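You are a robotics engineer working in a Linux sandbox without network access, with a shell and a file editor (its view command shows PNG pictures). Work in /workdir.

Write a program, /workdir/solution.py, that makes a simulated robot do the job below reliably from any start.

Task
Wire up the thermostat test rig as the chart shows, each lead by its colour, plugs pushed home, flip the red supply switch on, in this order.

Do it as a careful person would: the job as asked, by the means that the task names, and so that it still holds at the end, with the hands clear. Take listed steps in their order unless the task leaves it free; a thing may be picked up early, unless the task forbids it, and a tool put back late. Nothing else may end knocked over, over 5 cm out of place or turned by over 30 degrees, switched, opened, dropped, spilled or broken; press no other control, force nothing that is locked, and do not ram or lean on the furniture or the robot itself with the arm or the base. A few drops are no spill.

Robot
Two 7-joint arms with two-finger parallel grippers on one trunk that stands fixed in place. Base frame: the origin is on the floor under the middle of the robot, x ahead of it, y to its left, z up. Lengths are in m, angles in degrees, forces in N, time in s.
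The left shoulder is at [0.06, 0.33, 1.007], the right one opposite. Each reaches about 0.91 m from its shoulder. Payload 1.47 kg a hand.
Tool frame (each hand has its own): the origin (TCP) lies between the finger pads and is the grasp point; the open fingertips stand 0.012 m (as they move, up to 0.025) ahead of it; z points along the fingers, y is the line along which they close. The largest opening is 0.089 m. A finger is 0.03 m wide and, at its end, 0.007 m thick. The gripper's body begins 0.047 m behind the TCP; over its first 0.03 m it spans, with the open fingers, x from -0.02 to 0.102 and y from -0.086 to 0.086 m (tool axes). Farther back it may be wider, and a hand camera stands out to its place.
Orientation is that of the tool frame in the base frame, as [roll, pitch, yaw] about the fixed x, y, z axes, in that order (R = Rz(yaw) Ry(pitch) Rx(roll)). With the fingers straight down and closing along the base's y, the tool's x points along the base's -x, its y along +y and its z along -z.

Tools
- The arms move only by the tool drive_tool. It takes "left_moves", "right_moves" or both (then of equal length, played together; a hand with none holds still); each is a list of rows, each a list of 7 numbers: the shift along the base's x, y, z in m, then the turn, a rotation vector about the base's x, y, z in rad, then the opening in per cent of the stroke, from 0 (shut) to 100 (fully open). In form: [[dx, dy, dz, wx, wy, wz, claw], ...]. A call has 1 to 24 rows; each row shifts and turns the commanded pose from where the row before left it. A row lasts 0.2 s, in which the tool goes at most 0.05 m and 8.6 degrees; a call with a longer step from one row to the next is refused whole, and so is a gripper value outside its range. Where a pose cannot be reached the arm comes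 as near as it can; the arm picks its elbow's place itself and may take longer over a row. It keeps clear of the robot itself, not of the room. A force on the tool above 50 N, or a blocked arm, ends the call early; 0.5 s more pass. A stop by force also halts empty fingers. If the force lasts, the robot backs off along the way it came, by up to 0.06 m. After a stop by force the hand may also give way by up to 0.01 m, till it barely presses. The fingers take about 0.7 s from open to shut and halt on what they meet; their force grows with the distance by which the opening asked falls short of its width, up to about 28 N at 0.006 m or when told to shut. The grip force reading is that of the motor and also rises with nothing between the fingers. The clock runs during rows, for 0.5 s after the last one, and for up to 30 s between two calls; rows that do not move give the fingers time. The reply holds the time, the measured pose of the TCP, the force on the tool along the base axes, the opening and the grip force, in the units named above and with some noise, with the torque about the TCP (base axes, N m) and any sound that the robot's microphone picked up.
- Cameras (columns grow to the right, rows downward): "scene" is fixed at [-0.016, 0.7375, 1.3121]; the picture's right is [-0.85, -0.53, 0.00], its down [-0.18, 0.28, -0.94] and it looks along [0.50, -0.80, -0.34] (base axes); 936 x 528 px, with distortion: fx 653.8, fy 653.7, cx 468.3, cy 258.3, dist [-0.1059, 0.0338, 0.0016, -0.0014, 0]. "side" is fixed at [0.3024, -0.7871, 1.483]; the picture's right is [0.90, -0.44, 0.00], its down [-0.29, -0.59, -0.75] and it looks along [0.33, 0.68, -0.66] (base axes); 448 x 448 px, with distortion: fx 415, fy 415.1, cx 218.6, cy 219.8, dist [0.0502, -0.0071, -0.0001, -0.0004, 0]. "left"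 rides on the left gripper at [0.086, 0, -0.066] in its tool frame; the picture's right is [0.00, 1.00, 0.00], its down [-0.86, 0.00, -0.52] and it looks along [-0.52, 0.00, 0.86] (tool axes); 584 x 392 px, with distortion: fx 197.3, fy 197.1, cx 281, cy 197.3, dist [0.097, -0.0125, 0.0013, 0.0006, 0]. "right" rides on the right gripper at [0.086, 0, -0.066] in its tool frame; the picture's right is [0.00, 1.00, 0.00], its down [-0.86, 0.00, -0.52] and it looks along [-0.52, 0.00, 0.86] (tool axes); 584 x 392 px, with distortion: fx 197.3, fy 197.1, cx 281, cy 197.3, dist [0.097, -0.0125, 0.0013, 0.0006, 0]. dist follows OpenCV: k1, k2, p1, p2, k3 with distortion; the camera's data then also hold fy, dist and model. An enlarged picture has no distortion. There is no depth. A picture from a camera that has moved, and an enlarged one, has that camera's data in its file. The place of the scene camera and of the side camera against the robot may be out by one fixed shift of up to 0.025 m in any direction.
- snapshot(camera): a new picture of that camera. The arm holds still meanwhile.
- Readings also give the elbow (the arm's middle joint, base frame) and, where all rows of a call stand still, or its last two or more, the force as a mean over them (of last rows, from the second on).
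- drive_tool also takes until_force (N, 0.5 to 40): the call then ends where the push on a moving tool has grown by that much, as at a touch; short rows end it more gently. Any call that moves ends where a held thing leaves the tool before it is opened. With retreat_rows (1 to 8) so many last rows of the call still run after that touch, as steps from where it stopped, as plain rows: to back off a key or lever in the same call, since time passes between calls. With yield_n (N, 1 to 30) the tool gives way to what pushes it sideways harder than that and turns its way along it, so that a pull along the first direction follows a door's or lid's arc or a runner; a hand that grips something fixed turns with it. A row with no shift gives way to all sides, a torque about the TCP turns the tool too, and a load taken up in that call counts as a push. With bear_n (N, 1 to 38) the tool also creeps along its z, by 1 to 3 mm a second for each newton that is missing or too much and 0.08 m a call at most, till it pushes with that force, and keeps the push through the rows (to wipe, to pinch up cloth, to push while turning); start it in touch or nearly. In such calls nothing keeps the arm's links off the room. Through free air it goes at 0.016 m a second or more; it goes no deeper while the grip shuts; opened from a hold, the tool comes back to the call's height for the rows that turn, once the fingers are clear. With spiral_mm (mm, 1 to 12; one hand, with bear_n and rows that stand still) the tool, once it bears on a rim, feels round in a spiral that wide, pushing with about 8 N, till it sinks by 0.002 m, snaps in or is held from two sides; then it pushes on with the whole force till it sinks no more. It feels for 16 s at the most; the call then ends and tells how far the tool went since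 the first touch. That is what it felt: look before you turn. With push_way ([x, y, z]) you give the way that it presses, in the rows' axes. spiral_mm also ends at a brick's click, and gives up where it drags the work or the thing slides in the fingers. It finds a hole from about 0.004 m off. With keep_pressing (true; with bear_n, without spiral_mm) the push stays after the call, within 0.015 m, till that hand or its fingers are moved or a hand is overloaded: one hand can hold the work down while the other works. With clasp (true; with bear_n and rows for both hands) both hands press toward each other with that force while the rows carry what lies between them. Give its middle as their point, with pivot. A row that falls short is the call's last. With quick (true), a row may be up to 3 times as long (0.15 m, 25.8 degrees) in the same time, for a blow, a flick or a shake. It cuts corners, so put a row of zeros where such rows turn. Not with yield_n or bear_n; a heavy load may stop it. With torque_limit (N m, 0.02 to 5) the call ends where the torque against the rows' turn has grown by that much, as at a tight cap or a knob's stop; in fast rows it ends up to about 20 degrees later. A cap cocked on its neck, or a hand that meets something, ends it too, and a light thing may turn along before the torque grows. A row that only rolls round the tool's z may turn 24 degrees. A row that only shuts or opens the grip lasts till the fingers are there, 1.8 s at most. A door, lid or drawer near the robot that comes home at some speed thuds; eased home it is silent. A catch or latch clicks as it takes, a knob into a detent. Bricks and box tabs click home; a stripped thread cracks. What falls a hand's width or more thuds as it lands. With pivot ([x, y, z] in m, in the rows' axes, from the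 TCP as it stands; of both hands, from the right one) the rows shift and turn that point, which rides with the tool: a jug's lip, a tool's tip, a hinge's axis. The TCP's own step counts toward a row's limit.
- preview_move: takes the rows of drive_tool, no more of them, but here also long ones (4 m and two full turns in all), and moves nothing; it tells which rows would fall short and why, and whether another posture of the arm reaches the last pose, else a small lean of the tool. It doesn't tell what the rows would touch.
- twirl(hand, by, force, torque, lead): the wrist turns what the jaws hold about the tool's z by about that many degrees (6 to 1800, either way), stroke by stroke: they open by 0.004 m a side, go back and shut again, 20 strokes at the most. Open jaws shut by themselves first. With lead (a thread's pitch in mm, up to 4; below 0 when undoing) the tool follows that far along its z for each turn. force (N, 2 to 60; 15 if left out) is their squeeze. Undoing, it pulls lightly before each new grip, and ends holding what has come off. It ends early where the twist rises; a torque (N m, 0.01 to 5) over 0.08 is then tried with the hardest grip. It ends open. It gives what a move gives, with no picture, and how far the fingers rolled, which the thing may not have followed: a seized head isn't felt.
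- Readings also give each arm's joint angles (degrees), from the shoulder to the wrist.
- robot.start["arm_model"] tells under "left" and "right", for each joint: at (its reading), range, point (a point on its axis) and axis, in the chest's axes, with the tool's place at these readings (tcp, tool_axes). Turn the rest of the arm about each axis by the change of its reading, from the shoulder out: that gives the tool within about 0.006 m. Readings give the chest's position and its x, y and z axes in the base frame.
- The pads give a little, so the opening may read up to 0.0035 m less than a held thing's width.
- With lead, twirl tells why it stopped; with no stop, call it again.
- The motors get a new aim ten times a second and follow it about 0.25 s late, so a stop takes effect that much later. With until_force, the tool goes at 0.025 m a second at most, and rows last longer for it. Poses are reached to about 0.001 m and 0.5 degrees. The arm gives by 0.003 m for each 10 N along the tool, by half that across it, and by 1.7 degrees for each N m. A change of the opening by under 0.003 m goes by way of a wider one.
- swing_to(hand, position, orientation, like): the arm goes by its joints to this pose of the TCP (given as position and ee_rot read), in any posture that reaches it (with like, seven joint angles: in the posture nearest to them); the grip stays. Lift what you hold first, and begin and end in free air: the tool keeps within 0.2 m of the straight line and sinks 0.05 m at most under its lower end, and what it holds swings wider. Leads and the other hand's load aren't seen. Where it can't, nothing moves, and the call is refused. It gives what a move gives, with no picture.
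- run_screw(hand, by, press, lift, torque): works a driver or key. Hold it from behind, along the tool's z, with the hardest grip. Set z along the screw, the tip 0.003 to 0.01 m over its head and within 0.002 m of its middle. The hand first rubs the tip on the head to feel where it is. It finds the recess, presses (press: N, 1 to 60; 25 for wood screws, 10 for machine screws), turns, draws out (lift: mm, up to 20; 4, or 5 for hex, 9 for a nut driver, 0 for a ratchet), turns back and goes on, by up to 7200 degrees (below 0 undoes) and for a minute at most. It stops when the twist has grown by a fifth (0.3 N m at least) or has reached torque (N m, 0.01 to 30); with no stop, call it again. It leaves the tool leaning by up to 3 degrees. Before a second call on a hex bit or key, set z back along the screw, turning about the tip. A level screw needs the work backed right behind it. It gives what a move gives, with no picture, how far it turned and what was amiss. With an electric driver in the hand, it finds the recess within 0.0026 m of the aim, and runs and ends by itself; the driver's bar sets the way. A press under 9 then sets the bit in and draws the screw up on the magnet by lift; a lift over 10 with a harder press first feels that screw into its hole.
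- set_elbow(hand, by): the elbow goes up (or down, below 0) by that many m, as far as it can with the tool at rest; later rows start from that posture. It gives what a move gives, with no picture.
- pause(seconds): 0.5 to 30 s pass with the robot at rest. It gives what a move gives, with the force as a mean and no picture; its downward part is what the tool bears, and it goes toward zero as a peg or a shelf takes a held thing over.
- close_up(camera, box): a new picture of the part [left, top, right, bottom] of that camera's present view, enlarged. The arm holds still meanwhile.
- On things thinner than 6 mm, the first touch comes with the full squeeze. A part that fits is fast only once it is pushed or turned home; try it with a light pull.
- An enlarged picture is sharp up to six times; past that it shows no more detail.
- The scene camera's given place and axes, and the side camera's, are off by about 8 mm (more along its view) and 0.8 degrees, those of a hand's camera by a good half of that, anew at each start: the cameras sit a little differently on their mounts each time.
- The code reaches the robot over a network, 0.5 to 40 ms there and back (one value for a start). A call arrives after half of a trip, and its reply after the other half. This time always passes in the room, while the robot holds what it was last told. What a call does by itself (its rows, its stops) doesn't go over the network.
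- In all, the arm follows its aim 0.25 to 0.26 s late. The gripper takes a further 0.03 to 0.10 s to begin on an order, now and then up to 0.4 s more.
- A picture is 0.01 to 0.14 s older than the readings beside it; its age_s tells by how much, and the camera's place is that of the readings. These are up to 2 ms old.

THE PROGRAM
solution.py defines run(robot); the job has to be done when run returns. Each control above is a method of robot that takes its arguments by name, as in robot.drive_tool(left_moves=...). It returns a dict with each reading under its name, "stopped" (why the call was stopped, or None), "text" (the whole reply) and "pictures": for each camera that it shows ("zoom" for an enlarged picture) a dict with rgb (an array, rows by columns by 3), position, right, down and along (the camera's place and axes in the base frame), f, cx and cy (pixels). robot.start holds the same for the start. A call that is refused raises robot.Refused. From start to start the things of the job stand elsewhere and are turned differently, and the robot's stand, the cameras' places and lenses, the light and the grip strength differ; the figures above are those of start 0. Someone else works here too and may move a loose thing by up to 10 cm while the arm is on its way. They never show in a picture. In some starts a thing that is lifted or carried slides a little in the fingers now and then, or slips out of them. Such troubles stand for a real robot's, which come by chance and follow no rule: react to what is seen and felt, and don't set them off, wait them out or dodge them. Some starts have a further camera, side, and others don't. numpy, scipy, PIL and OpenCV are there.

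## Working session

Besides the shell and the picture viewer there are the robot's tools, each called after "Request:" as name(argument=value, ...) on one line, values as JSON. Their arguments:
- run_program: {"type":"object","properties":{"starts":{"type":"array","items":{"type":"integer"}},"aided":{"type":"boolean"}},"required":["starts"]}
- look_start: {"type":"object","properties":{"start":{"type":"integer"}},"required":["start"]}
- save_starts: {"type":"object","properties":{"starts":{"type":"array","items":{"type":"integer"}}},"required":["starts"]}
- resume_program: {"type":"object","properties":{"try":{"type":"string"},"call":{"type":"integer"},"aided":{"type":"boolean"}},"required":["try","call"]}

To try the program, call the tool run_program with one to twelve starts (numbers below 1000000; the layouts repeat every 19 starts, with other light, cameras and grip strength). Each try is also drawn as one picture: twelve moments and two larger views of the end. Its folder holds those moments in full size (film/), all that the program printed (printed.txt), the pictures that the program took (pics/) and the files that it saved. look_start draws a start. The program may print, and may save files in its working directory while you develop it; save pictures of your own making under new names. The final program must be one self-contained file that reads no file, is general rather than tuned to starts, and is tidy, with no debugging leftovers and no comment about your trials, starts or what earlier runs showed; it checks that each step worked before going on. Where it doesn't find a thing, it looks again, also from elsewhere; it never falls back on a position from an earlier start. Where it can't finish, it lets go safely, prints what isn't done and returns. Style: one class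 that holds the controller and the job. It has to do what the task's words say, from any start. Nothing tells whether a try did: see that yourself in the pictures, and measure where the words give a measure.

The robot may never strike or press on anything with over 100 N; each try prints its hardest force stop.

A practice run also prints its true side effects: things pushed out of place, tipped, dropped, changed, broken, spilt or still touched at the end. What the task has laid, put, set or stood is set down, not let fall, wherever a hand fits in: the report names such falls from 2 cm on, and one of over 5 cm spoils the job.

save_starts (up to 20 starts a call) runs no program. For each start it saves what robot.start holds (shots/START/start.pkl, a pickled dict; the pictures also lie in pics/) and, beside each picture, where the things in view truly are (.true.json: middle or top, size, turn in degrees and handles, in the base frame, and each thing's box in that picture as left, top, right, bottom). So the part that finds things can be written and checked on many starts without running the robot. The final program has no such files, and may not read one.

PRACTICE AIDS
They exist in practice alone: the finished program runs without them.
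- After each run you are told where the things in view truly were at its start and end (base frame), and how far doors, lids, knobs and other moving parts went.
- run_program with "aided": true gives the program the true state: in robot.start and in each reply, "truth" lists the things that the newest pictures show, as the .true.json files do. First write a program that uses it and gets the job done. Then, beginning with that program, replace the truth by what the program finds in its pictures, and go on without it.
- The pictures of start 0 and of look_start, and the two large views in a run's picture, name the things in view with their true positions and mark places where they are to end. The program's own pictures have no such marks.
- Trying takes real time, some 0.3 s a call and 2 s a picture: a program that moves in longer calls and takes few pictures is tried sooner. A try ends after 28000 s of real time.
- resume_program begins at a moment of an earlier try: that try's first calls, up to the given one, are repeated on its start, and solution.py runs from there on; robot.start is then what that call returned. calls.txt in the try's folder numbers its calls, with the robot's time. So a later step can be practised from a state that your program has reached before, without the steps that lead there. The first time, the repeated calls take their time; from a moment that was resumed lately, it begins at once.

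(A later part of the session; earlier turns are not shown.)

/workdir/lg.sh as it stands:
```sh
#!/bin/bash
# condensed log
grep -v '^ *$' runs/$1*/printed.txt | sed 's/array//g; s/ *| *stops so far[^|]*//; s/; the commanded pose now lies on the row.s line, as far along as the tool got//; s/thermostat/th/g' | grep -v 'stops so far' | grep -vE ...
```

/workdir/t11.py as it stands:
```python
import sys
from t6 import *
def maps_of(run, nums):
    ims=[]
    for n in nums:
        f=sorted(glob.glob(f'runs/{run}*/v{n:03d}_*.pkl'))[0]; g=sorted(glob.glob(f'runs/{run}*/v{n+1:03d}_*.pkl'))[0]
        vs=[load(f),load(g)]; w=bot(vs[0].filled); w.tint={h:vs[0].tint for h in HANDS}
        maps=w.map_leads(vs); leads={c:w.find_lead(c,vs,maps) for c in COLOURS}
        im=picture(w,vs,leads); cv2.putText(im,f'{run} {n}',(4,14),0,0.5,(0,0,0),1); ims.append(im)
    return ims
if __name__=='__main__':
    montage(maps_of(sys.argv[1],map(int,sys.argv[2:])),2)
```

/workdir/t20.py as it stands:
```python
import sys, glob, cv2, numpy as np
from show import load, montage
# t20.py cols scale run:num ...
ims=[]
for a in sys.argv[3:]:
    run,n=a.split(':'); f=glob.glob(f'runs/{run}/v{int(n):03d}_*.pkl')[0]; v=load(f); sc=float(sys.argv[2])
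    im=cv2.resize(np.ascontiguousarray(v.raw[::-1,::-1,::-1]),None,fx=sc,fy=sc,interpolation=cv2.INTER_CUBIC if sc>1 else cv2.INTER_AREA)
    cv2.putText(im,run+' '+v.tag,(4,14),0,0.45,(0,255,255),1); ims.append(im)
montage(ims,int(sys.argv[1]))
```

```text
start 116: the program ran to its end; ended at 1024 s after 694 calls; force stops 0; side effects: none; picture: runs/025_start116/film.png
truly, at the start (base frame, m): red lead middle [0.554, -0.218, 0.743]; red plug middle [0.553, -0.001, 0.747], turned 102.0 degrees; red plug middle [0.539, -0.437, 0.746], turned 100.0 degrees; white lead middle [0.449, -0.221, 0.743]; white plug middle [0.42, -0.005, 0.747], turned 113.0 degrees; white plug middle [0.446, -0.443, 0.746], turned 166.0 degrees; orange lead middle [0.562, -0.126, 0.744]; orange plug middle [0.563, 0.093, 0.746], turned 123.0 degrees; orange plug middle [0.571, -0.346, 0.746], turned 98.0 degrees; blue lead middle [0.627, -0.193, 0.743]; blue plug middle [0.624, 0.027, 0.746], turned 116.0 degrees; blue plug middle [0.629, -0.413, 0.746], turned 115.0 degrees; green lead middle [0.459, -0.108, 0.744]; green plug middle [0.445, 0.11, 0.746], turned 178.0 degrees; green plug middle [0.472, -0.327, 0.746], turned 4.0 degrees; red supply switch middle [0.709, 0.078, 0.825], turned to -12.0 degrees (shut -12.0, open 12.0)
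truly, at the end (base frame, m): red lead middle [0.557, 0.008, 0.759]; red plug middle [0.665, 0.078, 0.786], turned -169.0 degrees; red plug middle [0.665, -0.079, 0.786], turned -33.0 degrees; white lead middle [0.552, -0.06, 0.763]; white plug middle [0.667, -0.013, 0.786], turned -172.0 degrees; white plug middle [0.667, -0.112, 0.786], turned -26.0 degrees; orange lead middle [0.556, -0.213, 0.761]; orange plug middle [0.665, -0.145, 0.785], turned 175.0 degrees; orange plug middle [0.665, -0.282, 0.786], turned -22.0 degrees; blue lead middle [0.57, -0.252, 0.764]; blue plug middle [0.664, -0.179, 0.786], turned -82.0 degrees; blue plug middle [0.665, -0.365, 0.786], turned 39.0 degrees; green lead middle [0.564, -0.328, 0.762]; green plug middle [0.665, -0.211, 0.786], turned 146.0 degrees; green plug middle [0.665, -0.442, 0.786], turned 159.0 degrees; red supply switch middle [0.711, 0.078, 0.825], turned to 12.0 degrees (shut -12.0, open 12.0)
truly, parts that move: red supply switch turns from -12 (shut) to 12 (open) degrees: -12 at the start, -12 to 12 on the way, 12 at the end
                                                                                                                                                                                                                                                                                                                                                                                                                                                                                                                                                                                                                                                                                                                                                                                                                                                                                                                                                                                                                                                                                                                                                                                                                                                                                                                                         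                                                                                                                                                                                                                                                                                                                                                                                                                                                                                                                                                                                                                                                                                                                                                                                                                                                                                                                                                                                                                                                                                                                                                                                 
RESULT home 10 switch True tries [1, 1, 1, 1, 3, 1, 2, 5, 2, 1] pics 124

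start 81: the program ran to its end; ended at 916 s after 609 calls; force stops 0; side effects: none; picture: runs/025_start81/film.png
truly, at the start (base frame, m): red lead middle [0.51, -0.099, 0.744]; red plug middle [0.546, 0.117, 0.746], turned 86.0 degrees; red plug middle [0.486, -0.314, 0.747], turned 99.0 degrees; white lead middle [0.355, -0.109, 0.744]; white plug middle [0.371, 0.112, 0.746], turned -2.0 degrees; white plug middle [0.361, -0.33, 0.746], turned 159.0 degrees; orange lead middle [0.364, -0.114, 0.743]; orange plug middle [0.33, 0.1, 0.746], turned 126.0 degrees; orange plug middle [0.41, -0.328, 0.746], turned 132.0 degrees; blue lead middle [0.459, -0.205, 0.743]; blue plug middle [0.385, -0.002, 0.746], turned 119.0 degrees; blue plug middle [0.487, -0.422, 0.746], turned 115.0 degrees; green lead middle [0.489, -0.129, 0.743]; green plug middle [0.442, 0.085, 0.746], turned 125.0 degrees; green plug middle [0.54, -0.343, 0.746], turned 74.0 degrees; red supply switch middle [0.609, 0.078, 0.825], turned to -12.0 degrees (shut -12.0, open 12.0)
truly, at the end (base frame, m): red lead middle [0.465, 0.024, 0.764]; red plug middle [0.565, 0.078, 0.786], turned -155.0 degrees; red plug middle [0.565, -0.079, 0.786], turned 90.0 degrees; white lead middle [0.469, -0.032, 0.764]; white plug middle [0.567, -0.013, 0.786], turned -122.0 degrees; white plug middle [0.567, -0.112, 0.786], turned -90.0 degrees; orange lead middle [0.453, -0.213, 0.763]; orange plug middle [0.565, -0.145, 0.786], turned 178.0 degrees; orange plug middle [0.565, -0.282, 0.786], turned -109.0 degrees; blue lead middle [0.49, -0.242, 0.761]; blue plug middle [0.565, -0.178, 0.786], turned 14.0 degrees; blue plug middle [0.565, -0.365, 0.785], turned -90.0 degrees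; green lead middle [0.473, -0.314, 0.76]; green plug middle [0.565, -0.211, 0.786], turned -149.0 degrees; green plug middle [0.565, -0.442, 0.785], turned 25.0 degrees; red supply switch middle [0.611, 0.078, 0.825], turned to 12.0 degrees (shut -12.0, open 12.0)
truly, parts that move: red supply switch turns from -12 (shut) to 12 (open) degrees: -12 at the start, -12 to 12 on the way, 12 at the end
                                                                                                                                                                                                                                                                                                                                                                                                                                                                                                                                                                                                                                                                                                                                                                                                                                                                                                                                                                                                                                                                                                                                                                                                                                                                                                                                                                                                                                                                                                                                                                                                                                                                                                                                                                                                                                                                                                                                                                                                                                                                          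                                                                                                                                                                                                                                                                                                                                                                                                                                                
RESULT home 10 switch True tries [1, 1, 1, 2, 2, 1, 4, 1, 1, 3] pics 113

start 100: the program ran to its end; ended at 1047 s after 685 calls; force stops 0; side effects: none; picture: runs/025_start100/film.png
truly, at the start (base frame, m): red lead middle [0.51, -0.099, 0.744]; red plug middle [0.546, 0.117, 0.746], turned 86.0 degrees; red plug middle [0.486, -0.314, 0.747], turned 99.0 degrees; white lead middle [0.355, -0.109, 0.744]; white plug middle [0.371, 0.112, 0.746], turned -2.0 degrees; white plug middle [0.361, -0.33, 0.746], turned 159.0 degrees; orange lead middle [0.364, -0.114, 0.743]; orange plug middle [0.33, 0.1, 0.746], turned 126.0 degrees; orange plug middle [0.41, -0.328, 0.746], turned 132.0 degrees; blue lead middle [0.459, -0.205, 0.743]; blue plug middle [0.385, -0.002, 0.746], turned 119.0 degrees; blue plug middle [0.487, -0.422, 0.746], turned 115.0 degrees; green lead middle [0.489, -0.129, 0.743]; green plug middle [0.442, 0.085, 0.746], turned 125.0 degrees; green plug middle [0.54, -0.343, 0.746], turned 74.0 degrees; red supply switch middle [0.609, 0.078, 0.825], turned to -12.0 degrees (shut -12.0, open 12.0)
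truly, at the end (base frame, m): red lead middle [0.463, 0.022, 0.764]; red plug middle [0.565, 0.078, 0.786], turned -97.0 degrees; red plug middle [0.565, -0.079, 0.786], turned 90.0 degrees; white lead middle [0.47, -0.042, 0.767]; white plug middle [0.567, -0.013, 0.786], turned -123.0 degrees; white plug middle [0.568, -0.112, 0.786], turned -29.0 degrees; orange lead middle [0.458, -0.188, 0.769]; orange plug middle [0.565, -0.145, 0.786], turned -148.0 degrees; orange plug middle [0.565, -0.282, 0.786], turned -126.0 degrees; blue lead middle [0.462, -0.27, 0.767]; blue plug middle [0.565, -0.178, 0.786], turned -101.0 degrees; blue plug middle [0.565, -0.365, 0.787], turned 90.0 degrees; green lead middle [0.469, -0.305, 0.769]; green plug middle [0.565, -0.211, 0.786], turned -106.0 degrees; green plug middle [0.565, -0.442, 0.786], turned 147.0 degrees; red supply switch middle [0.611, 0.078, 0.825], turned to 12.0 degrees (shut -12.0, open 12.0)
truly, parts that move: red supply switch turns from -12 (shut) to 12 (open) degrees: -12 at the start, -12 to 12 on the way, 12 at the end
                                                                                                                                                                                                                                                                                                                                                                                                                                                                                                                                                                                                                                                                                                                                                                                                                                                                                                                                                                                                                                                                                                                                                                                                                                                                                                                                       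                                                                                                                                                                                                                                                                                                                                                                                                                                                                                                                                                                                                                                                                                                                                                                                                                                                                                                                                                                                                                                                                                                                                                                                   
RESULT home 10 switch True tries [1, 1, 1, 2, 2, 1, 2, 1, 4, 4] pics 131

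start 92: the program ran to its end; ended at 802 s after 551 calls; force stops 0; side effects: none; picture: runs/025_start92/film.png
truly, at the start (base frame, m): red lead middle [0.655, -0.168, 0.743]; red plug middle [0.68, 0.05, 0.746], turned 5.0 degrees; red plug middle [0.63, -0.387, 0.746], turned 178.0 degrees; white lead middle [0.492, -0.249, 0.743]; white plug middle [0.483, -0.027, 0.746], turned 106.0 degrees; white plug middle [0.5, -0.472, 0.746], turned 98.0 degrees; orange lead middle [0.581, -0.197, 0.745]; orange plug middle [0.593, 0.021, 0.746], turned 138.0 degrees; orange plug middle [0.601, -0.415, 0.747], turned 102.0 degrees; blue lead middle [0.657, -0.284, 0.743]; blue plug middle [0.666, -0.065, 0.746], turned 92.0 degrees; blue plug middle [0.64, -0.504, 0.746], turned 121.0 degrees; green lead middle [0.587, -0.279, 0.743]; green plug middle [0.606, -0.061, 0.746], turned 170.0 degrees; green plug middle [0.569, -0.497, 0.746], turned 133.0 degrees; red supply switch middle [0.759, 0.028, 0.825], turned to -12.0 degrees (shut -12.0, open 12.0)
truly, at the end (base frame, m): red lead middle [0.611, -0.036, 0.76]; red plug middle [0.715, 0.028, 0.786], turned 177.0 degrees; red plug middle [0.715, -0.129, 0.786], turned -162.0 degrees; white lead middle [0.603, -0.106, 0.763]; white plug middle [0.717, -0.063, 0.786], turned -94.0 degrees; white plug middle [0.717, -0.162, 0.786], turned 175.0 degrees; orange lead middle [0.607, -0.274, 0.764]; orange plug middle [0.714, -0.194, 0.786], turned -157.0 degrees; orange plug middle [0.715, -0.332, 0.786], turned -58.0 degrees; blue lead middle [0.609, -0.326, 0.761]; blue plug middle [0.715, -0.228, 0.786], turned -89.0 degrees; blue plug middle [0.715, -0.415, 0.785], turned 6.0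 degrees; green lead middle [0.622, -0.354, 0.766]; green plug middle [0.715, -0.261, 0.786], turned -164.0 degrees; green plug middle [0.715, -0.492, 0.786], turned -18.0 degrees; red supply switch middle [0.761, 0.028, 0.825], turned to 12.0 degrees (shut -12.0, open 12.0)
truly, parts that move: red supply switch turns from -12 (shut) to 12 (open) degrees: -12 at the start, -12 to 12 on the way, 12 at the end
                                                                                                                                                                                                                                                                                                                                                                                                                                                                                                                                                                                                                                                                                                                                                                                                                                                                                                                                                                                                                                                                                                                                                                                                                                                                                                                                                                                                                                                                                                                                                                                                                                                                                                                                                                                                                                                                                                                                                                                                                                                                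                                                                                                                                                                                                                                                                                                                                                                                                                                                           
RESULT home 10 switch True tries [1, 1, 1, 2, 2, 1, 2, 1, 1, 1] pics 98

start 95: the program ran to its end; ended at 954 s after 676 calls; force stops 0; side effects: none; picture: runs/025_start95/film.png
truly, at the start (base frame, m): red lead middle [0.625, -0.165, 0.743]; red plug middle [0.634, 0.055, 0.746], turned 93.0 degrees; red plug middle [0.616, -0.386, 0.746], turned 111.0 degrees; white lead middle [0.491, -0.255, 0.743]; white plug middle [0.489, -0.033, 0.746], turned 104.0 degrees; white plug middle [0.491, -0.477, 0.746], turned 96.0 degrees; orange lead middle [0.585, -0.162, 0.743]; orange plug middle [0.596, 0.058, 0.746], turned 123.0 degrees; orange plug middle [0.573, -0.382, 0.746], turned 107.0 degrees; blue lead middle [0.676, -0.241, 0.743]; blue plug middle [0.67, -0.021, 0.746], turned 117.0 degrees; blue plug middle [0.682, -0.461, 0.746], turned 116.0 degrees; green lead middle [0.643, -0.237, 0.743]; green plug middle [0.641, -0.017, 0.746], turned 110.0 degrees; green plug middle [0.644, -0.457, 0.746], turned 99.0 degrees; red supply switch middle [0.759, 0.028, 0.825], turned to -12.0 degrees (shut -12.0, open 12.0)
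truly, at the end (base frame, m): red lead middle [0.61, -0.037, 0.758]; red plug middle [0.715, 0.028, 0.785], turned 179.0 degrees; red plug middle [0.715, -0.129, 0.786], turned -16.0 degrees; white lead middle [0.602, -0.109, 0.763]; white plug middle [0.718, -0.063, 0.786], turned -126.0 degrees; white plug middle [0.718, -0.162, 0.786], turned 99.0 degrees; orange lead middle [0.607, -0.283, 0.763]; orange plug middle [0.715, -0.195, 0.786], turned 124.0 degrees; orange plug middle [0.715, -0.332, 0.786], turned -82.0 degrees; blue lead middle [0.61, -0.325, 0.763]; blue plug middle [0.715, -0.228, 0.786], turned -118.0 degrees; blue plug middle [0.715, -0.415, 0.785], turned 1.0 degrees; green lead middle [0.617, -0.362, 0.764]; green plug middle [0.715, -0.261, 0.786], turned 101.0 degrees; green plug middle [0.715, -0.492, 0.786], turned -163.0 degrees; red supply switch middle [0.761, 0.028, 0.825], turned to 12.0 degrees (shut -12.0, open 12.0)
truly, parts that move: red supply switch turns from -12 (shut) to 12 (open) degrees: -12 at the start, -12 to 12 on the way, 12 at the end
                                                                                                                                                                                                                                                                                                                                                                                                                                                                                                                                                                                                                                                                                                                                                                                                                                                                                                                                                                                                                                                                                                                                                                                                                                                                                                                                         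                                                                                                                                                                                                                                                                                                                                                                                                                                                                                                                                                                                                                                                                                                                                                                                                                                                                                                                                                                                                                                                                                                                                                                                 
RESULT home 10 switch True tries [1, 1, 1, 1, 2, 1, 1, 1, 2, 5] pics 124
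```

```bash
cd /workdir; X='mouth|chart|check_hold|_seating|closed True|push |FORCE|cable shift|stops so|is home|rig \[|shed'; grep -l "pop\|thud" runs/025*/printed.txt; ./lg.sh 025_start128 "$X" 190 | awk '/for HEATER with/{p=1} p' | sed 's/try [0-9]*:.*; b/b/; s/; w L.*//' | head -75
```

```text
runs/025_start95/printed.txt
[ 620.1 s] taking the orange plug for HEATER with the right hand
     v076_examine orange at [-247.7   58.8  -40.2] shift [ 1.2 -0.8 -0.2] turn [-1.7  1.1 -0.7] rise -1.3 sup 0.99 0.98
  survey v083 t=694.7 b L438 (-159,119,90)
    end for FAN snare 0.0 [] plug (([-158.7,  119.3]), 1.27, 0.84)
    grips 14 least hindrance 1.74
    plan to [ -40. -220.    0.] ('right', {'pitch': 18.0, 'gap': 0.018, 'lift': 0.001, 'lean': 0.0, 'nose': 0.004, 'hold': 0.428, 'hindrance': 2.49, 'firm': 1.0, 'cost': 3.863}, 'yaw', -270)
[ 701.5 s] taking the blue plug for FAN with the right hand
     v086_examine blue at [-157.7  120.1  -40.8] shift [ 0.9 -1.  -0.7] turn [-0.5  1.8  2.5] rise -3.6 sup 0.76 0.72
     v086_examine blue at [-157.7  120.1  -40.8] shift [ 0.9 -1.  -0.7] turn [-0.5  1.8  2.5] rise -3.6 sup 0.76 0.72
[ 718.6 s] something lies under the fingers
    closed False width 0.0175 off [0.8 1.3 7.1] [-0.1  0.2  0.2] F [0.0, 0.1, 2.9] grip 0.0
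  survey v087 t=727.6 b L438 (-158,120,90)
    end for FAN snare 0.0 [] plug (([-158.3,  119.8]), 1.28, 0.82)
    grips 14 least hindrance 1.63
    draws 15 [(([-210. ,    2.2]), 34, ([-111.2, -111.7]), -27, 1.0), (([-191.4,    9.6]), 12, ([ -93.1, -131.6]), -1, 1.2)]
[ 727.6 s] drawing the blue lead into the open with the right hand
    lower from [-111.  -111.2   18.5] w 0.0032 F [-0.1, 0.1, -0.4]
  survey v091 t=770.9 b L378 (-141,89,92)
    end for FAN snare 0.0 [] plug (([-141.4,   89.2]), 1.33, 1.0)
    grips 14 least hindrance 0.0
    plan to [ -40. -220.    0.] ('right', {'pitch': 5.0, 'gap': 0.023, 'lift': 0.001, 'lean': 0.0, 'nose': 0.004, 'hold': 0.656, 'hindrance': 0.22, 'firm': 1.0, 'cost': 0.34}, 'yaw', -268)
[ 776.6 s] taking the blue plug for FAN with the right hand
     v094_examine blue at [-141.4   89.8  -40.6] shift [ 0.6  0.1 -0.2] turn [2.4 0.6 1.3] rise 0.5 sup 0.96 0.96
[ 799.2 s] the lead is caught
    lower from [-141.6    2.4   28.7] w 0.0123 F [0.6, 0.3, -0.2]
  survey v095 t=816.4 b L444 (-167,15,85)
    end for FAN snare 0.0 [] plug (([-166.8,   14.7]), 1.16, 0.74)
    grips 14 least hindrance 3.91
    plan to [ -40. -220.    0.] ('right', {'pitch': 11.0, 'gap': 0.018, 'lift': 0.005, 'lean': 0.0, 'nose': 0.004, 'hold': 0.244, 'hindrance': 4.04, 'firm': 1.0, 'cost': 6.373}, 'yaw', -275)
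[ 822.6 s] taking the blue plug for FAN with the right hand
     v098_examine blue at [-167.    15.4  -38.9] shift [0.7 0.2 1.3] turn [9.  1.8 1.6] rise -3.0 sup 0.75 0.80
     v098_examine blue at [-167.    15.4  -38.9] shift [0.7 0.2 1.3] turn [9.  1.8 1.6] rise -3.0 sup 0.75 0.80
[ 842.3 s] the lead is caught
    lower from [-166.1    8.3  -12.2] w 0.0125 F [0.8, 0.2, 0.8]
  survey v103 t=878.6 b L444 (-162,16,85)
    end for FAN snare 0.0 [] plug (([-162.2,   15.5]), 1.18, 0.76)
    grips 14 least hindrance 5.66
    draws 22 [(([-142.1, -133.9]), -59, ([-129.4, -230.7]), 54, 0.7), (([-121.6, -168.5]), -44, ([ -93.1, -191. ]), 56, 0.7)]
[ 878.6 s] drawing the blue lead into the open with the right hand
  survey v106 t=902.9 b L444 (-163,24,76)
    end for ALARM snare 0.0 [] plug (([-192.7, -283.3]), 1.36, 0.99)
    grips 14 least hindrance 0.0
    plan to [ -40. -297.    0.] ('right', {'pitch': 5.0, 'gap': 0.023, 'lift': 0.001, 'lean': 0.0, 'nose': 0.004, 'hold': 0.683, 'hindrance': 0.0, 'firm': 1.0, 'cost': 0.12}, 'yaw', -58)
[ 902.9 s] taking the green plug for ALARM with the right hand
     v109_examine green at [-193.4 -284.   -40.4] shift [ 0.2 -1.  -0.4] turn [-0.2 -0.2  2. ] rise -1.4 sup 0.99 0.98
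  survey v112 t=948.0 b L438 (-163,24,76)
    end for FAN snare 0.0 [] plug (([-162.9,   23.8]), 1.23, 0.7)
    grips 14 least hindrance 4.13
    plan to [ -40. -220.    0.] ('right', {'pitch': 5.0, 'gap': 0.023, 'lift': 0.005, 'lean': 0.0, 'nose': 0.004, 'hold': 0.378, 'hindrance': 4.547, 'firm': 1.0, 'cost': 6.0}, 'yaw', -284)
[ 953.8 s] taking the blue plug for FAN with the right hand
     v115_examine blue at [-162.3   23.7  -37.2] shift [-0.  -0.8  2.7] turn [-17.6   1.2   3. ] rise -2.6 sup 0.81 0.85
[ 973.5 s] the lead is caught
    lower from [-165.4   16.9   29.2] w 0.012 F [-0.2, 0.5, -0.6]
  survey v116 t=989.9 b L408 (-156,41,83)
    end for FAN snare 0.0 [] plug (([-155.9,   41.5]), 1.39, 1.0)
    grips 14 least hindrance 0.0
    plan to [ -40. -220.    0.] ('right', {'pitch': 5.0, 'gap': 0.018, 'lift': 0.001, 'lean': 0.0, 'nose': 0.004, 'hold': 0.672, 'hindrance': 1.147, 'firm': 1.0, 'cost': 1.467}, 'yaw', -277)
[ 995.1 s] taking the blue plug for FAN with the right hand
     v119_examine blue at [-156.    42.2  -40.3] shift [ 0.8  0.1 -0.1] turn [ 1.1  1.1 -1.1] rise -0.3 sup 0.96 0.96
[1016.4 s] the lead is caught
    lower from [-155.    12.8   30.7] w 0.0123 F [-0.6, 0.3, 0.1]
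  survey v120 t=1033.8 b L420 (-154,26,80)
    end for FAN snare 0.0 [] plug (([-154.1,   26. ]), 1.4, 0.99)
    grips 14 least hindrance 0.0
    plan to [ -40. -220.    0.] ('right', {'pitch': 5.0, 'gap': 0.023, 'lift': 0.005, 'lean': 0.0, 'nose': 0.004, 'hold': 0.367, 'hindrance': 0.0, 'firm': 1.0, 'cost': 1.52}, 'yaw', -280)
[1040.1 s] taking the blue plug for FAN with the right hand
     v123_examine blue at [-153.3   26.2  -40.2] shift [ 0.4 -0.8 -0.1] turn [ 1.6 -0.8  4.2] rise -1.5 sup 0.97 0.98
[1063.7 s] the lead is caught
    lower from [-157.2    0.9   31.1] w 0.0124 F [0.1, -0.4, -0.2]
[1102.5 s] pressing the plug in th PROBE home
  survey v129 t=1117.7 b L432 (-154,12,85)
    end for FAN snare 0.0 [] plug (([-154.4,   11.9]), 1.36, 1.0)
    grips 14 least hindrance 0.0
    plan to [ -40. -220.    0.] ('right', {'pitch': 5.0, 'gap': 0.018, 'lift': 0.001, 'lean': 0.0, 'nose': 0.004, 'hold': 0.678, 'hindrance': 0.77, 'firm': 1.0, 'cost': 1.09}, 'yaw', -275)
[1124.2 s] taking the blue plug for FAN with the right hand
```

```bash
cd /workdir; ./lg.sh 025_start85 'mouth|chart' 220 | grep -B7 -A5 -i "50 N\|above\|blocked" | head -40
```

```text
(no output)
```

```bash
cd /workdir; grep -n "stops so far" runs/025_start85/printed.txt | head -2 | cut -c1-300; n=$(grep -n "stops so far" runs/025_start85/printed.txt | head -1 | cut -d: -f1); sed -n "$((n-7)),$((n+4))p" runs/025_start85/printed.txt | cut -c1-200; ls runs/025_start128 | grep survey | awk 'NR%2' | cut -c2-4 | tr '\n' ' '; python3 t20.py 3 0.9 025_start128:17 025_start128:23 025_start128:29 025_start128:33 025_start128:39 025_start128:45
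```

```text
114:      >> 487.6 lower stops so far: 1, the hardest at 50 N | stopped in row 10 (right hand): the force on the tool passed its limit at 50 N (the readings are from after the stop)
115:      >> 489.2 set_gap stops so far: 1, the hardest at 50 N
    end for PROBE snare 0.09 [] plug (array([-181.3,  260.8]), 1.3, 0.95)
    grips 14 least hindrance 0.0
    draws 28 [(array([-235.2, -116.3]), -84, array([-220. , -290.2]), 89, 0.5), (array([-237.4,  -96.2]), -81, array([-183.8, -270.3]), -79, 0.5)]
[ 466.1 s] drawing the white lead into the open with the right hand
    cable shift [0. 0.]
    closed True width 0.0036 off [-1.4  0.3  0. ] [-0.   0.1  0.2] F [-0.6, -0.5, -0.4] grip 27.6
    lower from [-220.2 -289.4   19.5] w 0.0036 F [-0.9, -0.3, 0.3]
      >> 487.6 lower stops so far: 1, the hardest at 50 N | stopped in row 10 (right hand): the force on the tool passed its limit at 50 N (the readings are from after the stop)
      >> 489.2 set_gap stops so far: 1, the hardest at 50 N
      >> 490.5 let_go stops so far: 1, the hardest at 50 N
      >> 494.5 shed stops so far: 1, the hardest at 50 N
    shed [ 4.  2. 40.]
016 022 028 031 035 039 045 051 055 061 067 073 079 087 091 095 099 106 112 116 120 124 133 137 141 145 
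```

```bash
cd /workdir; python3 t11.py 025_start128 28 31 35 45 51 55 73 79 87 95 112 145 && python3 -c "
import cv2; a=cv2.imread('view/a.png'); cv2.imwrite('view/a.png', cv2.resize(a,None,fx=0.85,fy=0.85,interpolation=cv2.INTER_AREA))"; ./lg.sh 025_start128 'mouth|chart|check_hold|_seating|closed True|push |FORCE|cable shift|stops so|is home|rig \[|shed|grips|plan|_exam|end for' 140 | sed 's/try [0-9]*:.*//' | head -28
```

```text
  survey v016 t=74.4 
[  81.8 s] taking the green plug for th ALARM with the right hand
  survey v022 t=140.6 
[ 148.4 s] taking the blue plug for th COOL with the right hand
  survey v028 t=206.9 
    draws 22 [(([ -70.1, -255.8]), 122, ([-220., -191.]), -25, 0.9), (([ -58.2, -272.2]), 129, ([-201.9, -210.9]), -29, 1.0)]
[ 214.6 s] drawing the blue lead into the open with the right hand
  survey v031 t=232.1 
[ 239.8 s] sliding the blue plug away from the rig with the right hand
  survey v035 t=267.5 
[ 274.7 s] taking the blue plug for FAN with the right hand
[ 291.1 s] laying the blue plug down for a new grip
    lower from [ -83.  -217.7   37.3] w 0.0133 F [0.0, -0.6, -0.9]
  survey v039 t=313.7 
[ 313.7 s] taking the orange plug for th HEAT with the left hand
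  survey v045 t=363.7 
[ 363.7 s] taking the red plug for 12 V SUPPLY with the left hand
  survey v051 t=413.4 
    draws 13 [(([-94.7,  15.1]), 83, ([-220. ,  225.3]), -26, 1.1), (([-96.6,   5.2]), 76, ([-220. ,  205.5]), -15, 1.2)]
[ 420.6 s] drawing the red lead into the open with the left hand
    lower from [-201.6  266.3   20.4] w 0.0029 F [-0.2, -0.6, -0.1]
  survey v055 t=462.5 
[ 462.5 s] taking the red plug for th POWER with the right hand
  survey v061 t=509.7 
[ 509.7 s] taking the white plug for PROBE with the left hand
  survey v067 t=561.6 
[ 561.6 s] taking the white plug for th PROBE with the right hand
  survey v073 t=620.1 
```

View /workdir/view/a.png

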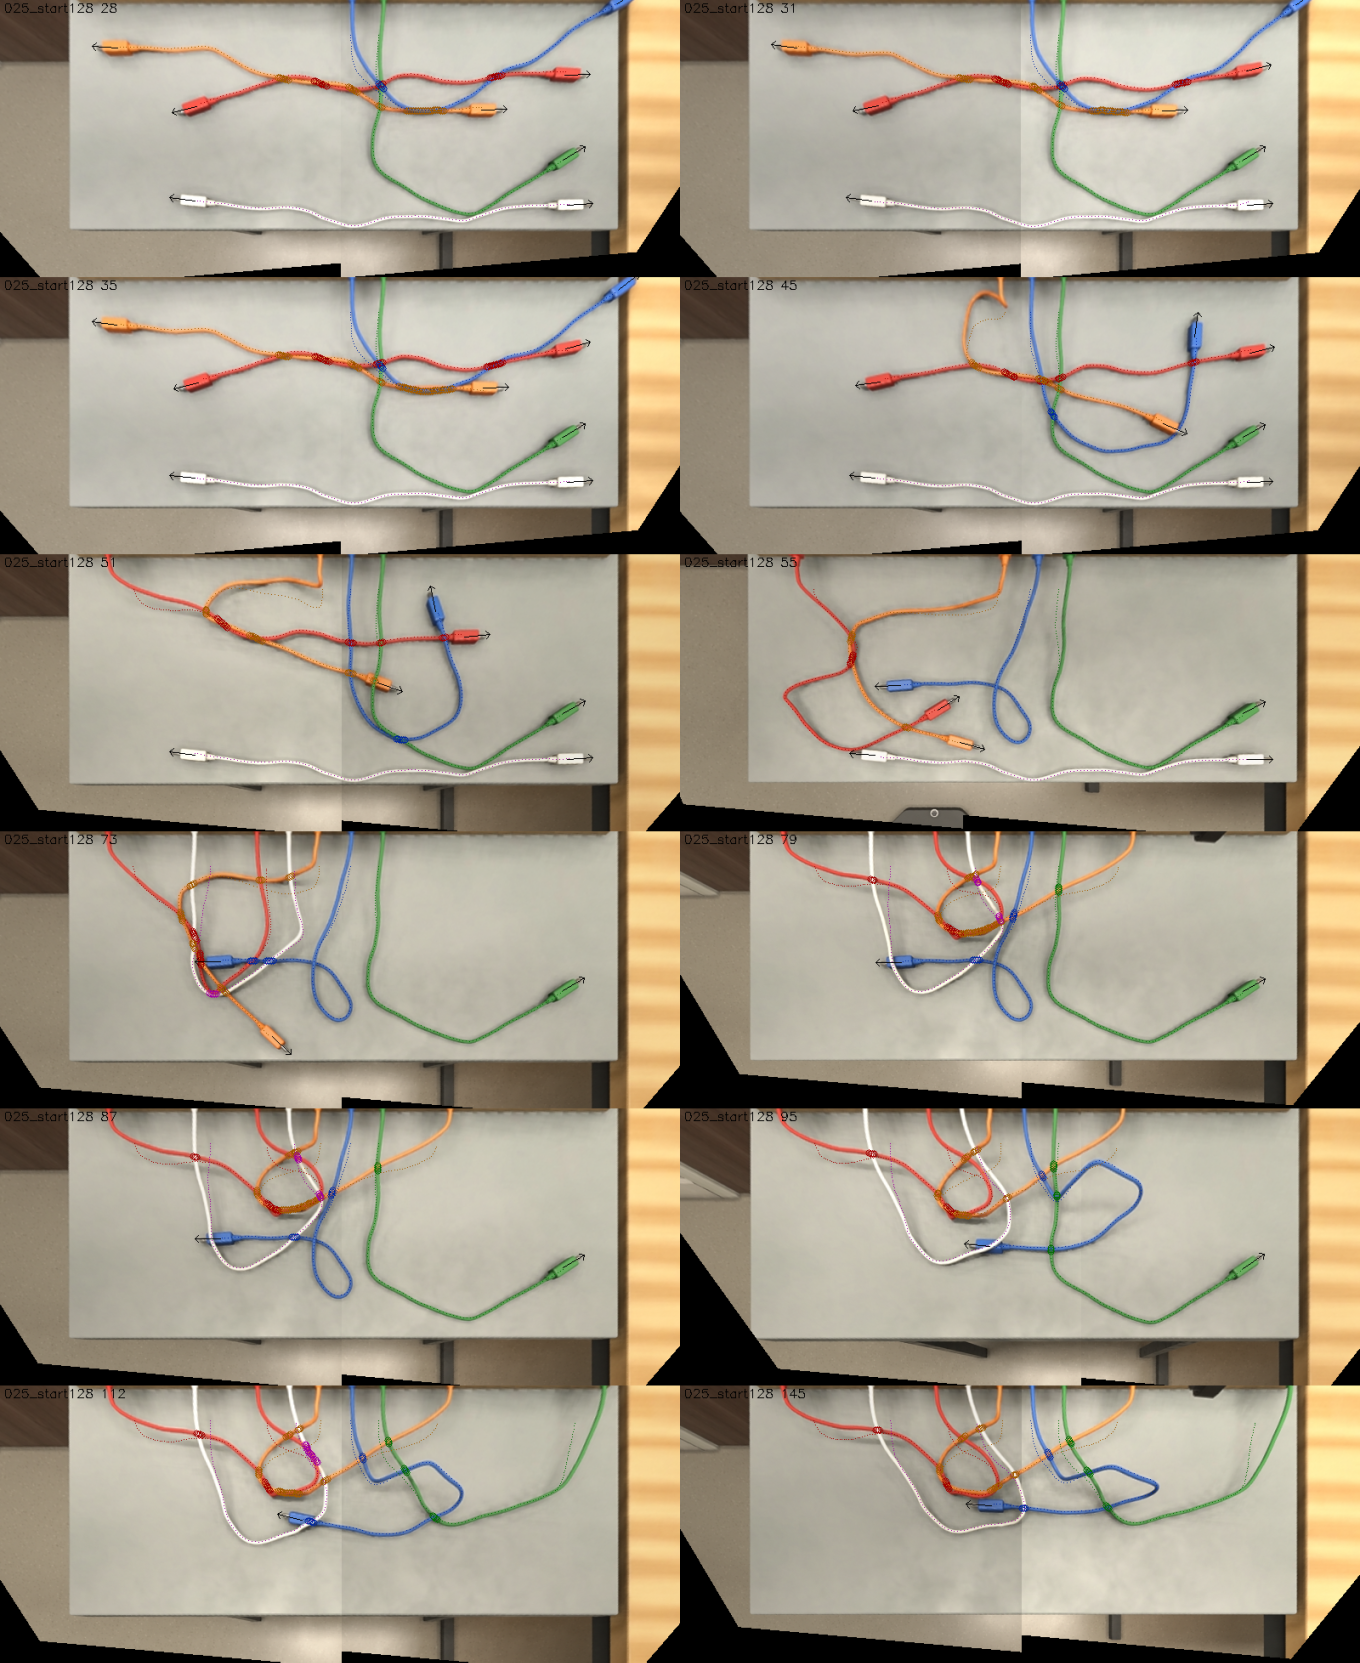

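```bash
cd /workdir; ./lg.sh 025_start97 'mouth|chart|check_hold|_seating|closed True|push |FORCE|cable shift|stops so|is home|rig \[|shed|plan|_exam|grips' 150 | sed 's/try [0-9]*:.*; g/g/; s/; b L.*//' | awk '/for PROBE with/{p=1} p' | head -64
```

```text
[ 563.3 s] taking the white plug for PROBE with the left hand
  survey v074 t=614.6 g L414 
    end for th PROBE snare 0.032 [] plug (([-233. , -214.7]), 1.28, 0.81)
    draws 24 [(([-187.2,  -64.5]), 54, ([-220. ,  205.5]), -20, 1.4), (([-193.4,  -72.5]), 53, ([-220. ,  185.7]), -16, 1.9)]
[ 621.5 s] drawing the white lead into the open with the left hand
[ 636.5 s] the lead is caught
    lower from [-197.7  -37.9   18.2] w 0.0032 F [-1.0, -0.1, 0.0]
  survey v078 t=654.9 g L432 (-233,-187,-46)
    end for ALARM snare 0.0 [] plug (([-232.8, -187.4]), 1.22, 0.86)
    draws 11 [(([-211.8,  -26.4]), 16, ([ -75., -191.]), 2, 5.5), (([-230.5,  -34. ]), 21, ([ -93.1, -210.9]), -6, 7.2)]
[ 661.8 s] drawing the green lead into the open with the right hand
    lower from [ -93.1 -170.4   18.9] w 0.0028 F [-0.4, 0.4, -0.6]
  survey v082 t=699.3 g L414 
    end for th PROBE snare 0.0 [] plug None
[ 699.3 s] the white plug for th PROBE is not in sight
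    draws 14 [(([-229.2,   25.6]), 35, ([-165.6,  245.2]), -23, 1.0), (([-213.6,   38.2]), 45, ([-129.4,  245.2]), -41, 1.1)]
[ 705.2 s] drawing the white lead into the open with the left hand
    lower from [-165.4  246.6   19.7] w 0.0025 F [-0.8, -1.1, 0.9]
  survey v086 t=745.4 g L414 
    end for th PROBE snare 0.0 [] plug None
[ 745.4 s] the white plug for th PROBE is not in sight
    draws 12 [(([-256.9,  220.5]), -4, ([-75., 265.]), -28, 1.2), (([-246.9,  219.1]), -9, ([-111.2,   46.9]), 13, 1.4)]
[ 745.4 s] drawing the white lead into the open with the right hand
[ 766.6 s] the lead is caught
    lower from [-155.1  214.7   16.6] w 0.0027 F [-0.1, -1.0, 0.2]
  survey v093 t=802.4 g L306 (-282,-41,142)
    end for th PROBE snare 0.0 [] plug None
[ 802.4 s] the white plug for th PROBE is not in sight
    draws 13 [(([-232.6,  232.2]), -21, ([-75., 265.]), -14, 1.1), (([-242.1,  235.9]), -21, ([-75., 265.]), -14, 1.2)]
[ 802.4 s] drawing the white lead into the open with the right hand
    lower from [-73.4 264.7  19.9] w 0.0026 F [-0.4, 1.0, 0.1]
  survey v097 t=840.8 g L414 
    end for th PROBE snare 0.0 [] plug (([-251.8,  286.1]), 1.29, 0.57)
[ 840.8 s] taking the white plug for th PROBE with the right hand
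  survey v107 t=926.2 g L306 (-282,-41,145)
    end for FAN snare 0.0 [] plug (([-200.4, -202.2]), 1.36, 0.87)
[ 934.0 s] taking the blue plug for FAN with the right hand
  survey v113 t=985.2 g L414 
    end for ALARM snare 0.0 [] plug None
[ 985.2 s] the green plug for ALARM is not in sight
    draws 12 [(([-220.6,  -70.8]), -21, ([ -93.1, -210.9]), 35, 0.9), (([-238.8,  -62.1]), -26, ([-111.2, -210.9]), 36, 1.0)]
[ 985.2 s] drawing the green lead into the open with the right hand
    lower from [ -90.5 -210.7   19.4] w 0.003 F [-0.2, -0.1, 1.2]
  survey v117 t=1025.2 g L318 (-290,-163,177)
    end for ALARM snare 0.0 [] plug (([-290.4, -163.4]), 0.79, 0.3)
[1031.0 s] taking the green plug for ALARM with the right hand
[1038.4 s] the green plug does not lie as it seemed to
  survey v125 t=1070.4 g L414 
    end for ALARM snare 0.0 [] plug None
[1070.4 s] the green plug for ALARM is not in sight
    draws 14 [(([-241.3, -166.3]), 7, ([ -93.1, -250.5]), 19, 0.8), (([-261.5, -168.1]), 3, ([-111.2, -270.3]), 17, 0.8)]
[1077.9 s] drawing the green lead into the open with the right hand
    lower from [-111.7 -270.7   19.4] w 0.0032 F [-0.9, 0.5, -0.7]
  survey v129 t=1116.4 g L414 
    end for ALARM snare 0.0 [] plug None
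[1116.4 s] the green plug for ALARM is not in sight
    draws 14 [(([-222.4, -171.1]), 9, ([ -75. , -250.5]), 21, 0.8), (([-232.5, -172.3]), 6, ([ -93.1, -250.5]), 21, 0.8)]
[1122.1 s] drawing the green lead into the open with the right hand
    lower from [-110.8 -269.9   19.3] w 0.0027 F [0.7, 0.3, 0.1]
  survey v133 t=1158.9 g L336 (-279,-138,79)
    end for ALARM snare 0.0 [] plug (([-278.9, -138.2]), 0.76, 0.52)
[1164.2 s] taking the green plug for ALARM with the right hand
[1175.4 s] the green plug does not lie as it seemed to
  survey v137 t=1188.2 g L414 
```

```bash
cd /workdir; ls runs/025_start97 | grep survey | awk 'NR%2' | cut -c2-4 | tr '\n' ' ';  ./lg.sh 025_start97 'mouth|chart|check_hold|_seating|closed True|push |FORCE|cable shift|stops so|is home|rig \[|shed|plan|_exam|grips|end for' 150 | sed 's/try [0-9]*:.*; g/g/; s/; b L.*//' | awk '/for PROBE with/{exit} 1'
```

```text
016 022 028 032 038 044 050 054 058 062 068 074 078 082 086 090 097 103 113 117 121 129 133 137 141 149 153 157 161 169 173 177 181   survey v016 t=74.7 g L444 (-207,-182,-85) (-233,254,93)
[  82.2 s] taking the green plug for th ALARM with the right hand
  survey v022 t=148.5 g L444 (-197,-245,-55)
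[ 155.8 s] taking the blue plug for th COOL with the right hand
  survey v028 t=208.2 g L444 (-197,-245,-55)
[ 216.3 s] taking the blue plug for FAN with the right hand
[ 231.6 s] laying the blue plug down for a new grip
    lower from [ -78.4 -221.9   32.8] w 0.0131 F [0.1, -0.3, 0.1]
  survey v032 t=255.3 g L444 (-197,-245,-55)
[ 255.3 s] taking the orange plug for th HEAT with the left hand
  survey v038 t=309.4 g L444 (-198,-245,-55)
[ 309.4 s] taking the red plug for 12 V SUPPLY with the left hand
  survey v044 t=360.0 g L444 (-198,-244,-53)
[ 360.0 s] taking the orange plug for HEATER with the right hand
  survey v050 t=410.1 g L444 (-198,-245,-53)
    draws 16 [(([-123. ,   53.4]), 101, ([-183.8,  265. ]), -58, 1.0), (([-121.1,   33.7]), 82, ([-201.9,  245.2]), -34, 1.1)]
[ 417.2 s] drawing the red lead into the open with the left hand
    lower from [-184.2  265.9   19.1] w 0.0026 F [-0.5, -1.4, -0.4]
  survey v054 t=457.9 g L432 (-198,-245,-54)
[ 457.9 s] sliding the blue plug away from the rig with the right hand
[ 470.0 s] the blue plug does not lie as it seemed to
  survey v058 t=479.4 g L432 (-198,-245,-54)
    draws 19 [(([ -67.6, -184.6]), 158, ([-147.5, -250.5]), -22, 0.6), (([ -85.2, -174.8]), 151, ([-165.6, -210.9]), -28, 0.6)]
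[ 479.4 s] drawing the blue lead into the open with the right hand
    lower from [-203.4 -131.4   19.6] w 0.0025 F [-0.8, 0.2, -0.7]
  survey v062 t=518.1 g L444 (-195,-257,-60)
[ 518.1 s] taking the red plug for th POWER with the right hand
  survey v068 t=563.3 g L414 
```

```bash
cd /workdir; python3 t11.py 025_start97 32 50 54 62 68 74 78 82 86 97 113 129 && python3 -c "
import cv2; a=cv2.imread('view/a.png'); cv2.imwrite('view/a.png', cv2.resize(a,None,fx=0.85,fy=0.85,interpolation=cv2.INTER_AREA))"
```

```text
(no output)
```

View /workdir/view/a.png

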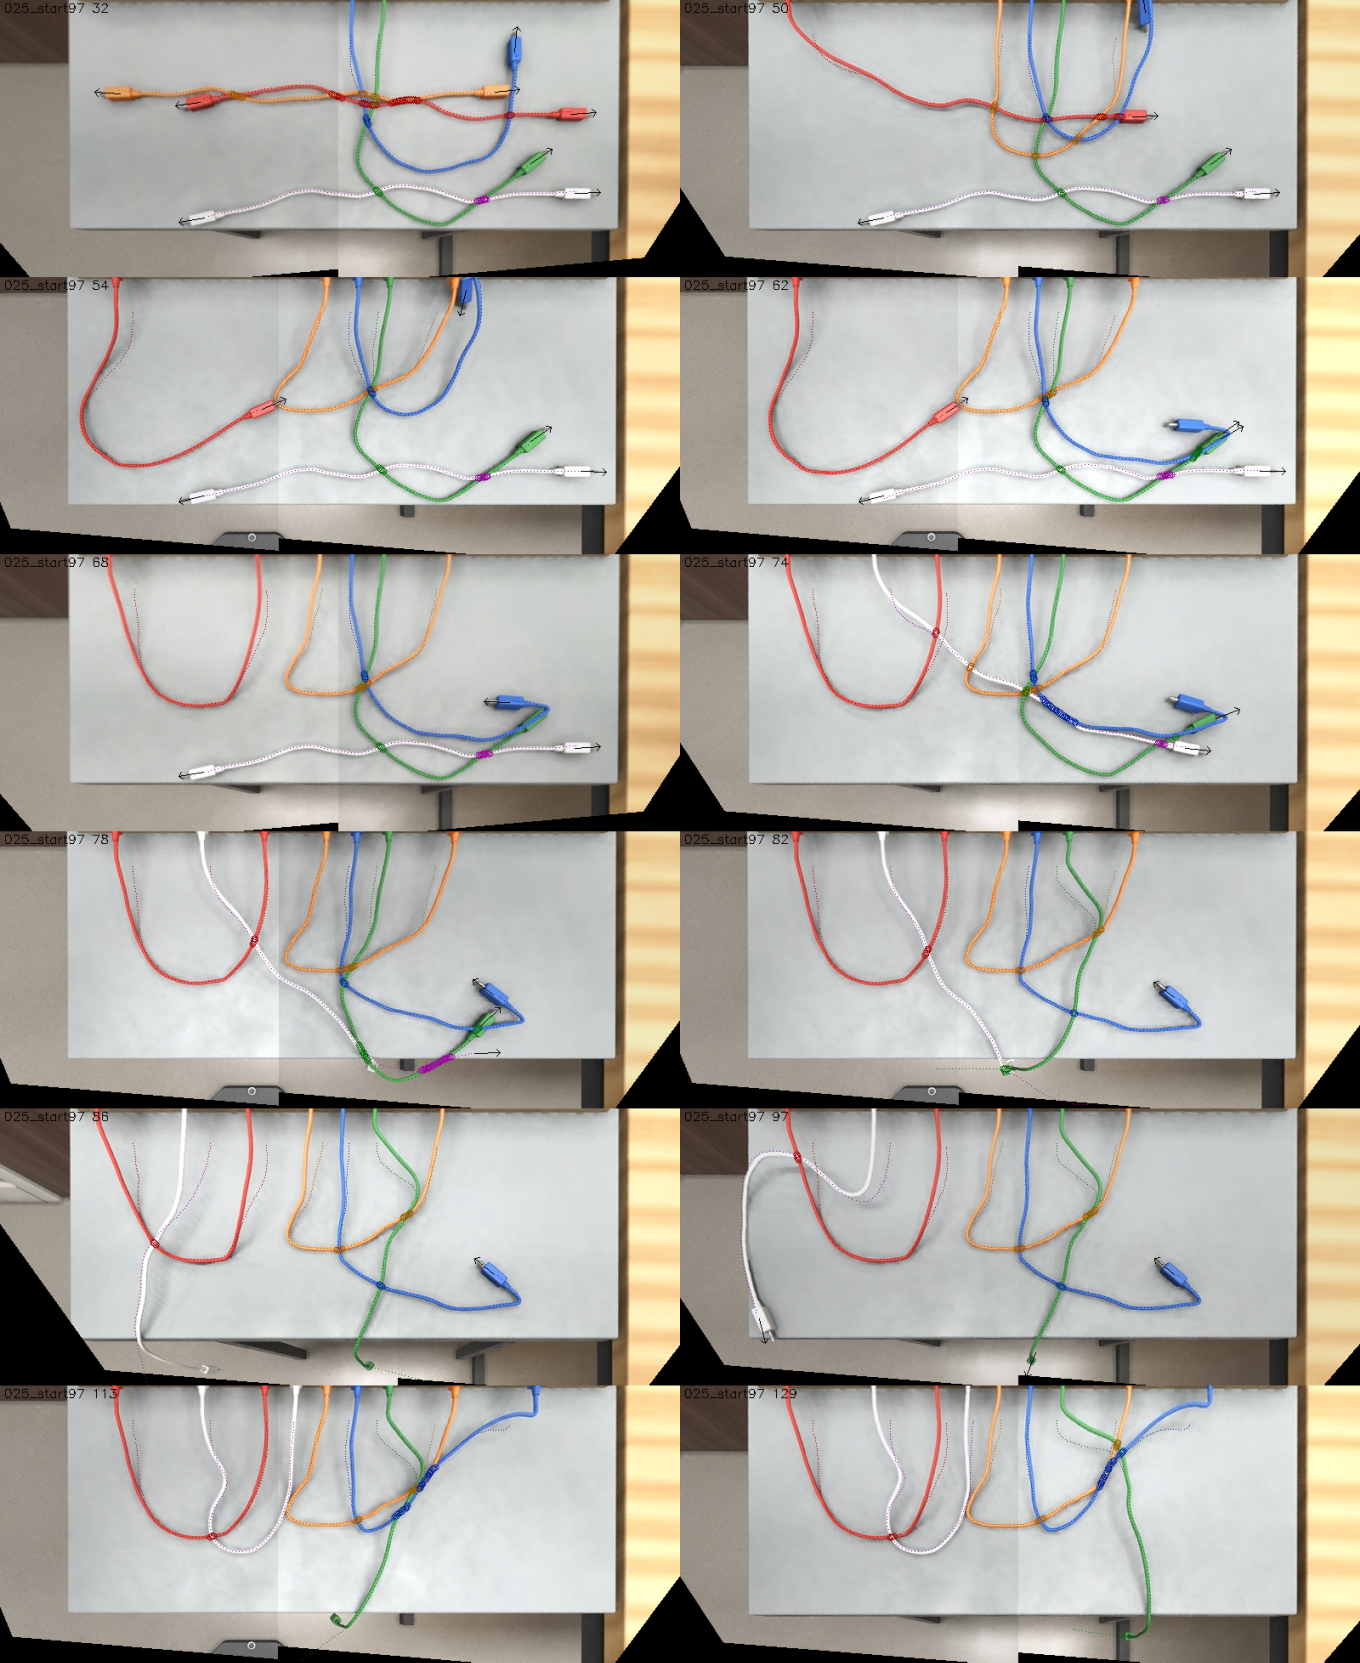

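```bash
cd /workdir; ls runs/025_start97 | grep -E '^v0(7[4-9]|8[01])' | tr '\n' ' '; python3 t20.py 3 0.9 025_start97:76 025_start97:77 025_start97:79 025_start97:116 025_start97:128 025_start97:132;  ./lg.sh 025_start97 'mouth|chart' 210 | grep -A12 "621.5 s" | head -12; sed -n '/ 62[0-9]\./p;/ 63[0-9]\./p;/ 64[0-9]\./p;/ 65[0-4]\./p' runs/025_start97/calls.txt | tr '\n' ';'
```

```text
v074_survey.pkl v075_survey.pkl v076_onto_cable.pkl v077_released.pkl v078_survey.pkl v079_survey.pkl v080_onto_cable.pkl v081_released.pkl [ 621.5 s] drawing the white lead into the open with the left hand
    cable shift [-2.8  2.1]
    closed True width 0.0033 off [0.5 0.1 1.2] [-0.1  0.2 -0.1] F [0.5, 0.3, -0.9] grip 28.1
      >> 636.5 lead_along stopped in row 20 (left hand): FORCE
[ 636.5 s] the lead is caught
    lower from [-197.7  -37.9   18.2] w 0.0032 F [-1.0, -0.1, 0.0]
    shed [ 49. -17. -36.]
  survey v078 t=654.9 try 1: r L408 ; o L426 ; g L432 (-233,-187,-46); b L420 (-197,-201,54); w L456 (-266,-179,-89)
    end for ALARM snare 0.0 [] plug (([-232.8, -187.4]), 1.22, 0.86)
    grips 14 least hindrance 3.4
    draws 11 [(([-211.8,  -26.4]), 16, ([ -75., -191.]), 2, 5.5), (([-230.5,  -34. ]), 21, ([ -93.1, -210.9]), -6, 7.2)]
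[ 661.8 s] drawing the green lead into the open with the right hand
404 621.5 s swing_to;405 621.5 s preview_move;406 624.6 s drive_tool;407 625.8 s pause;408 625.9 s close_up;409 627.0 s drive_tool;410 627.7 s drive_tool;411 628.4 s drive_tool;412 630.6 s drive_tool;413 631.9 s drive_tool;414 636.5 s drive_tool;415 637.8 s drive_tool;416 640.3 s drive_tool;417 641.8 s drive_tool;418 643.1 s drive_tool;419 643.2 s preview_move;420 647.3 s drive_tool;421 648.5 s pause;422 648.5 s snapshot;423 650.1 s drive_tool;424 652.3 s swing_to;425 653.6 s swing_to;426 654.9 s pause;427 654.9 s close_up;428 654.9 s close_up;
```

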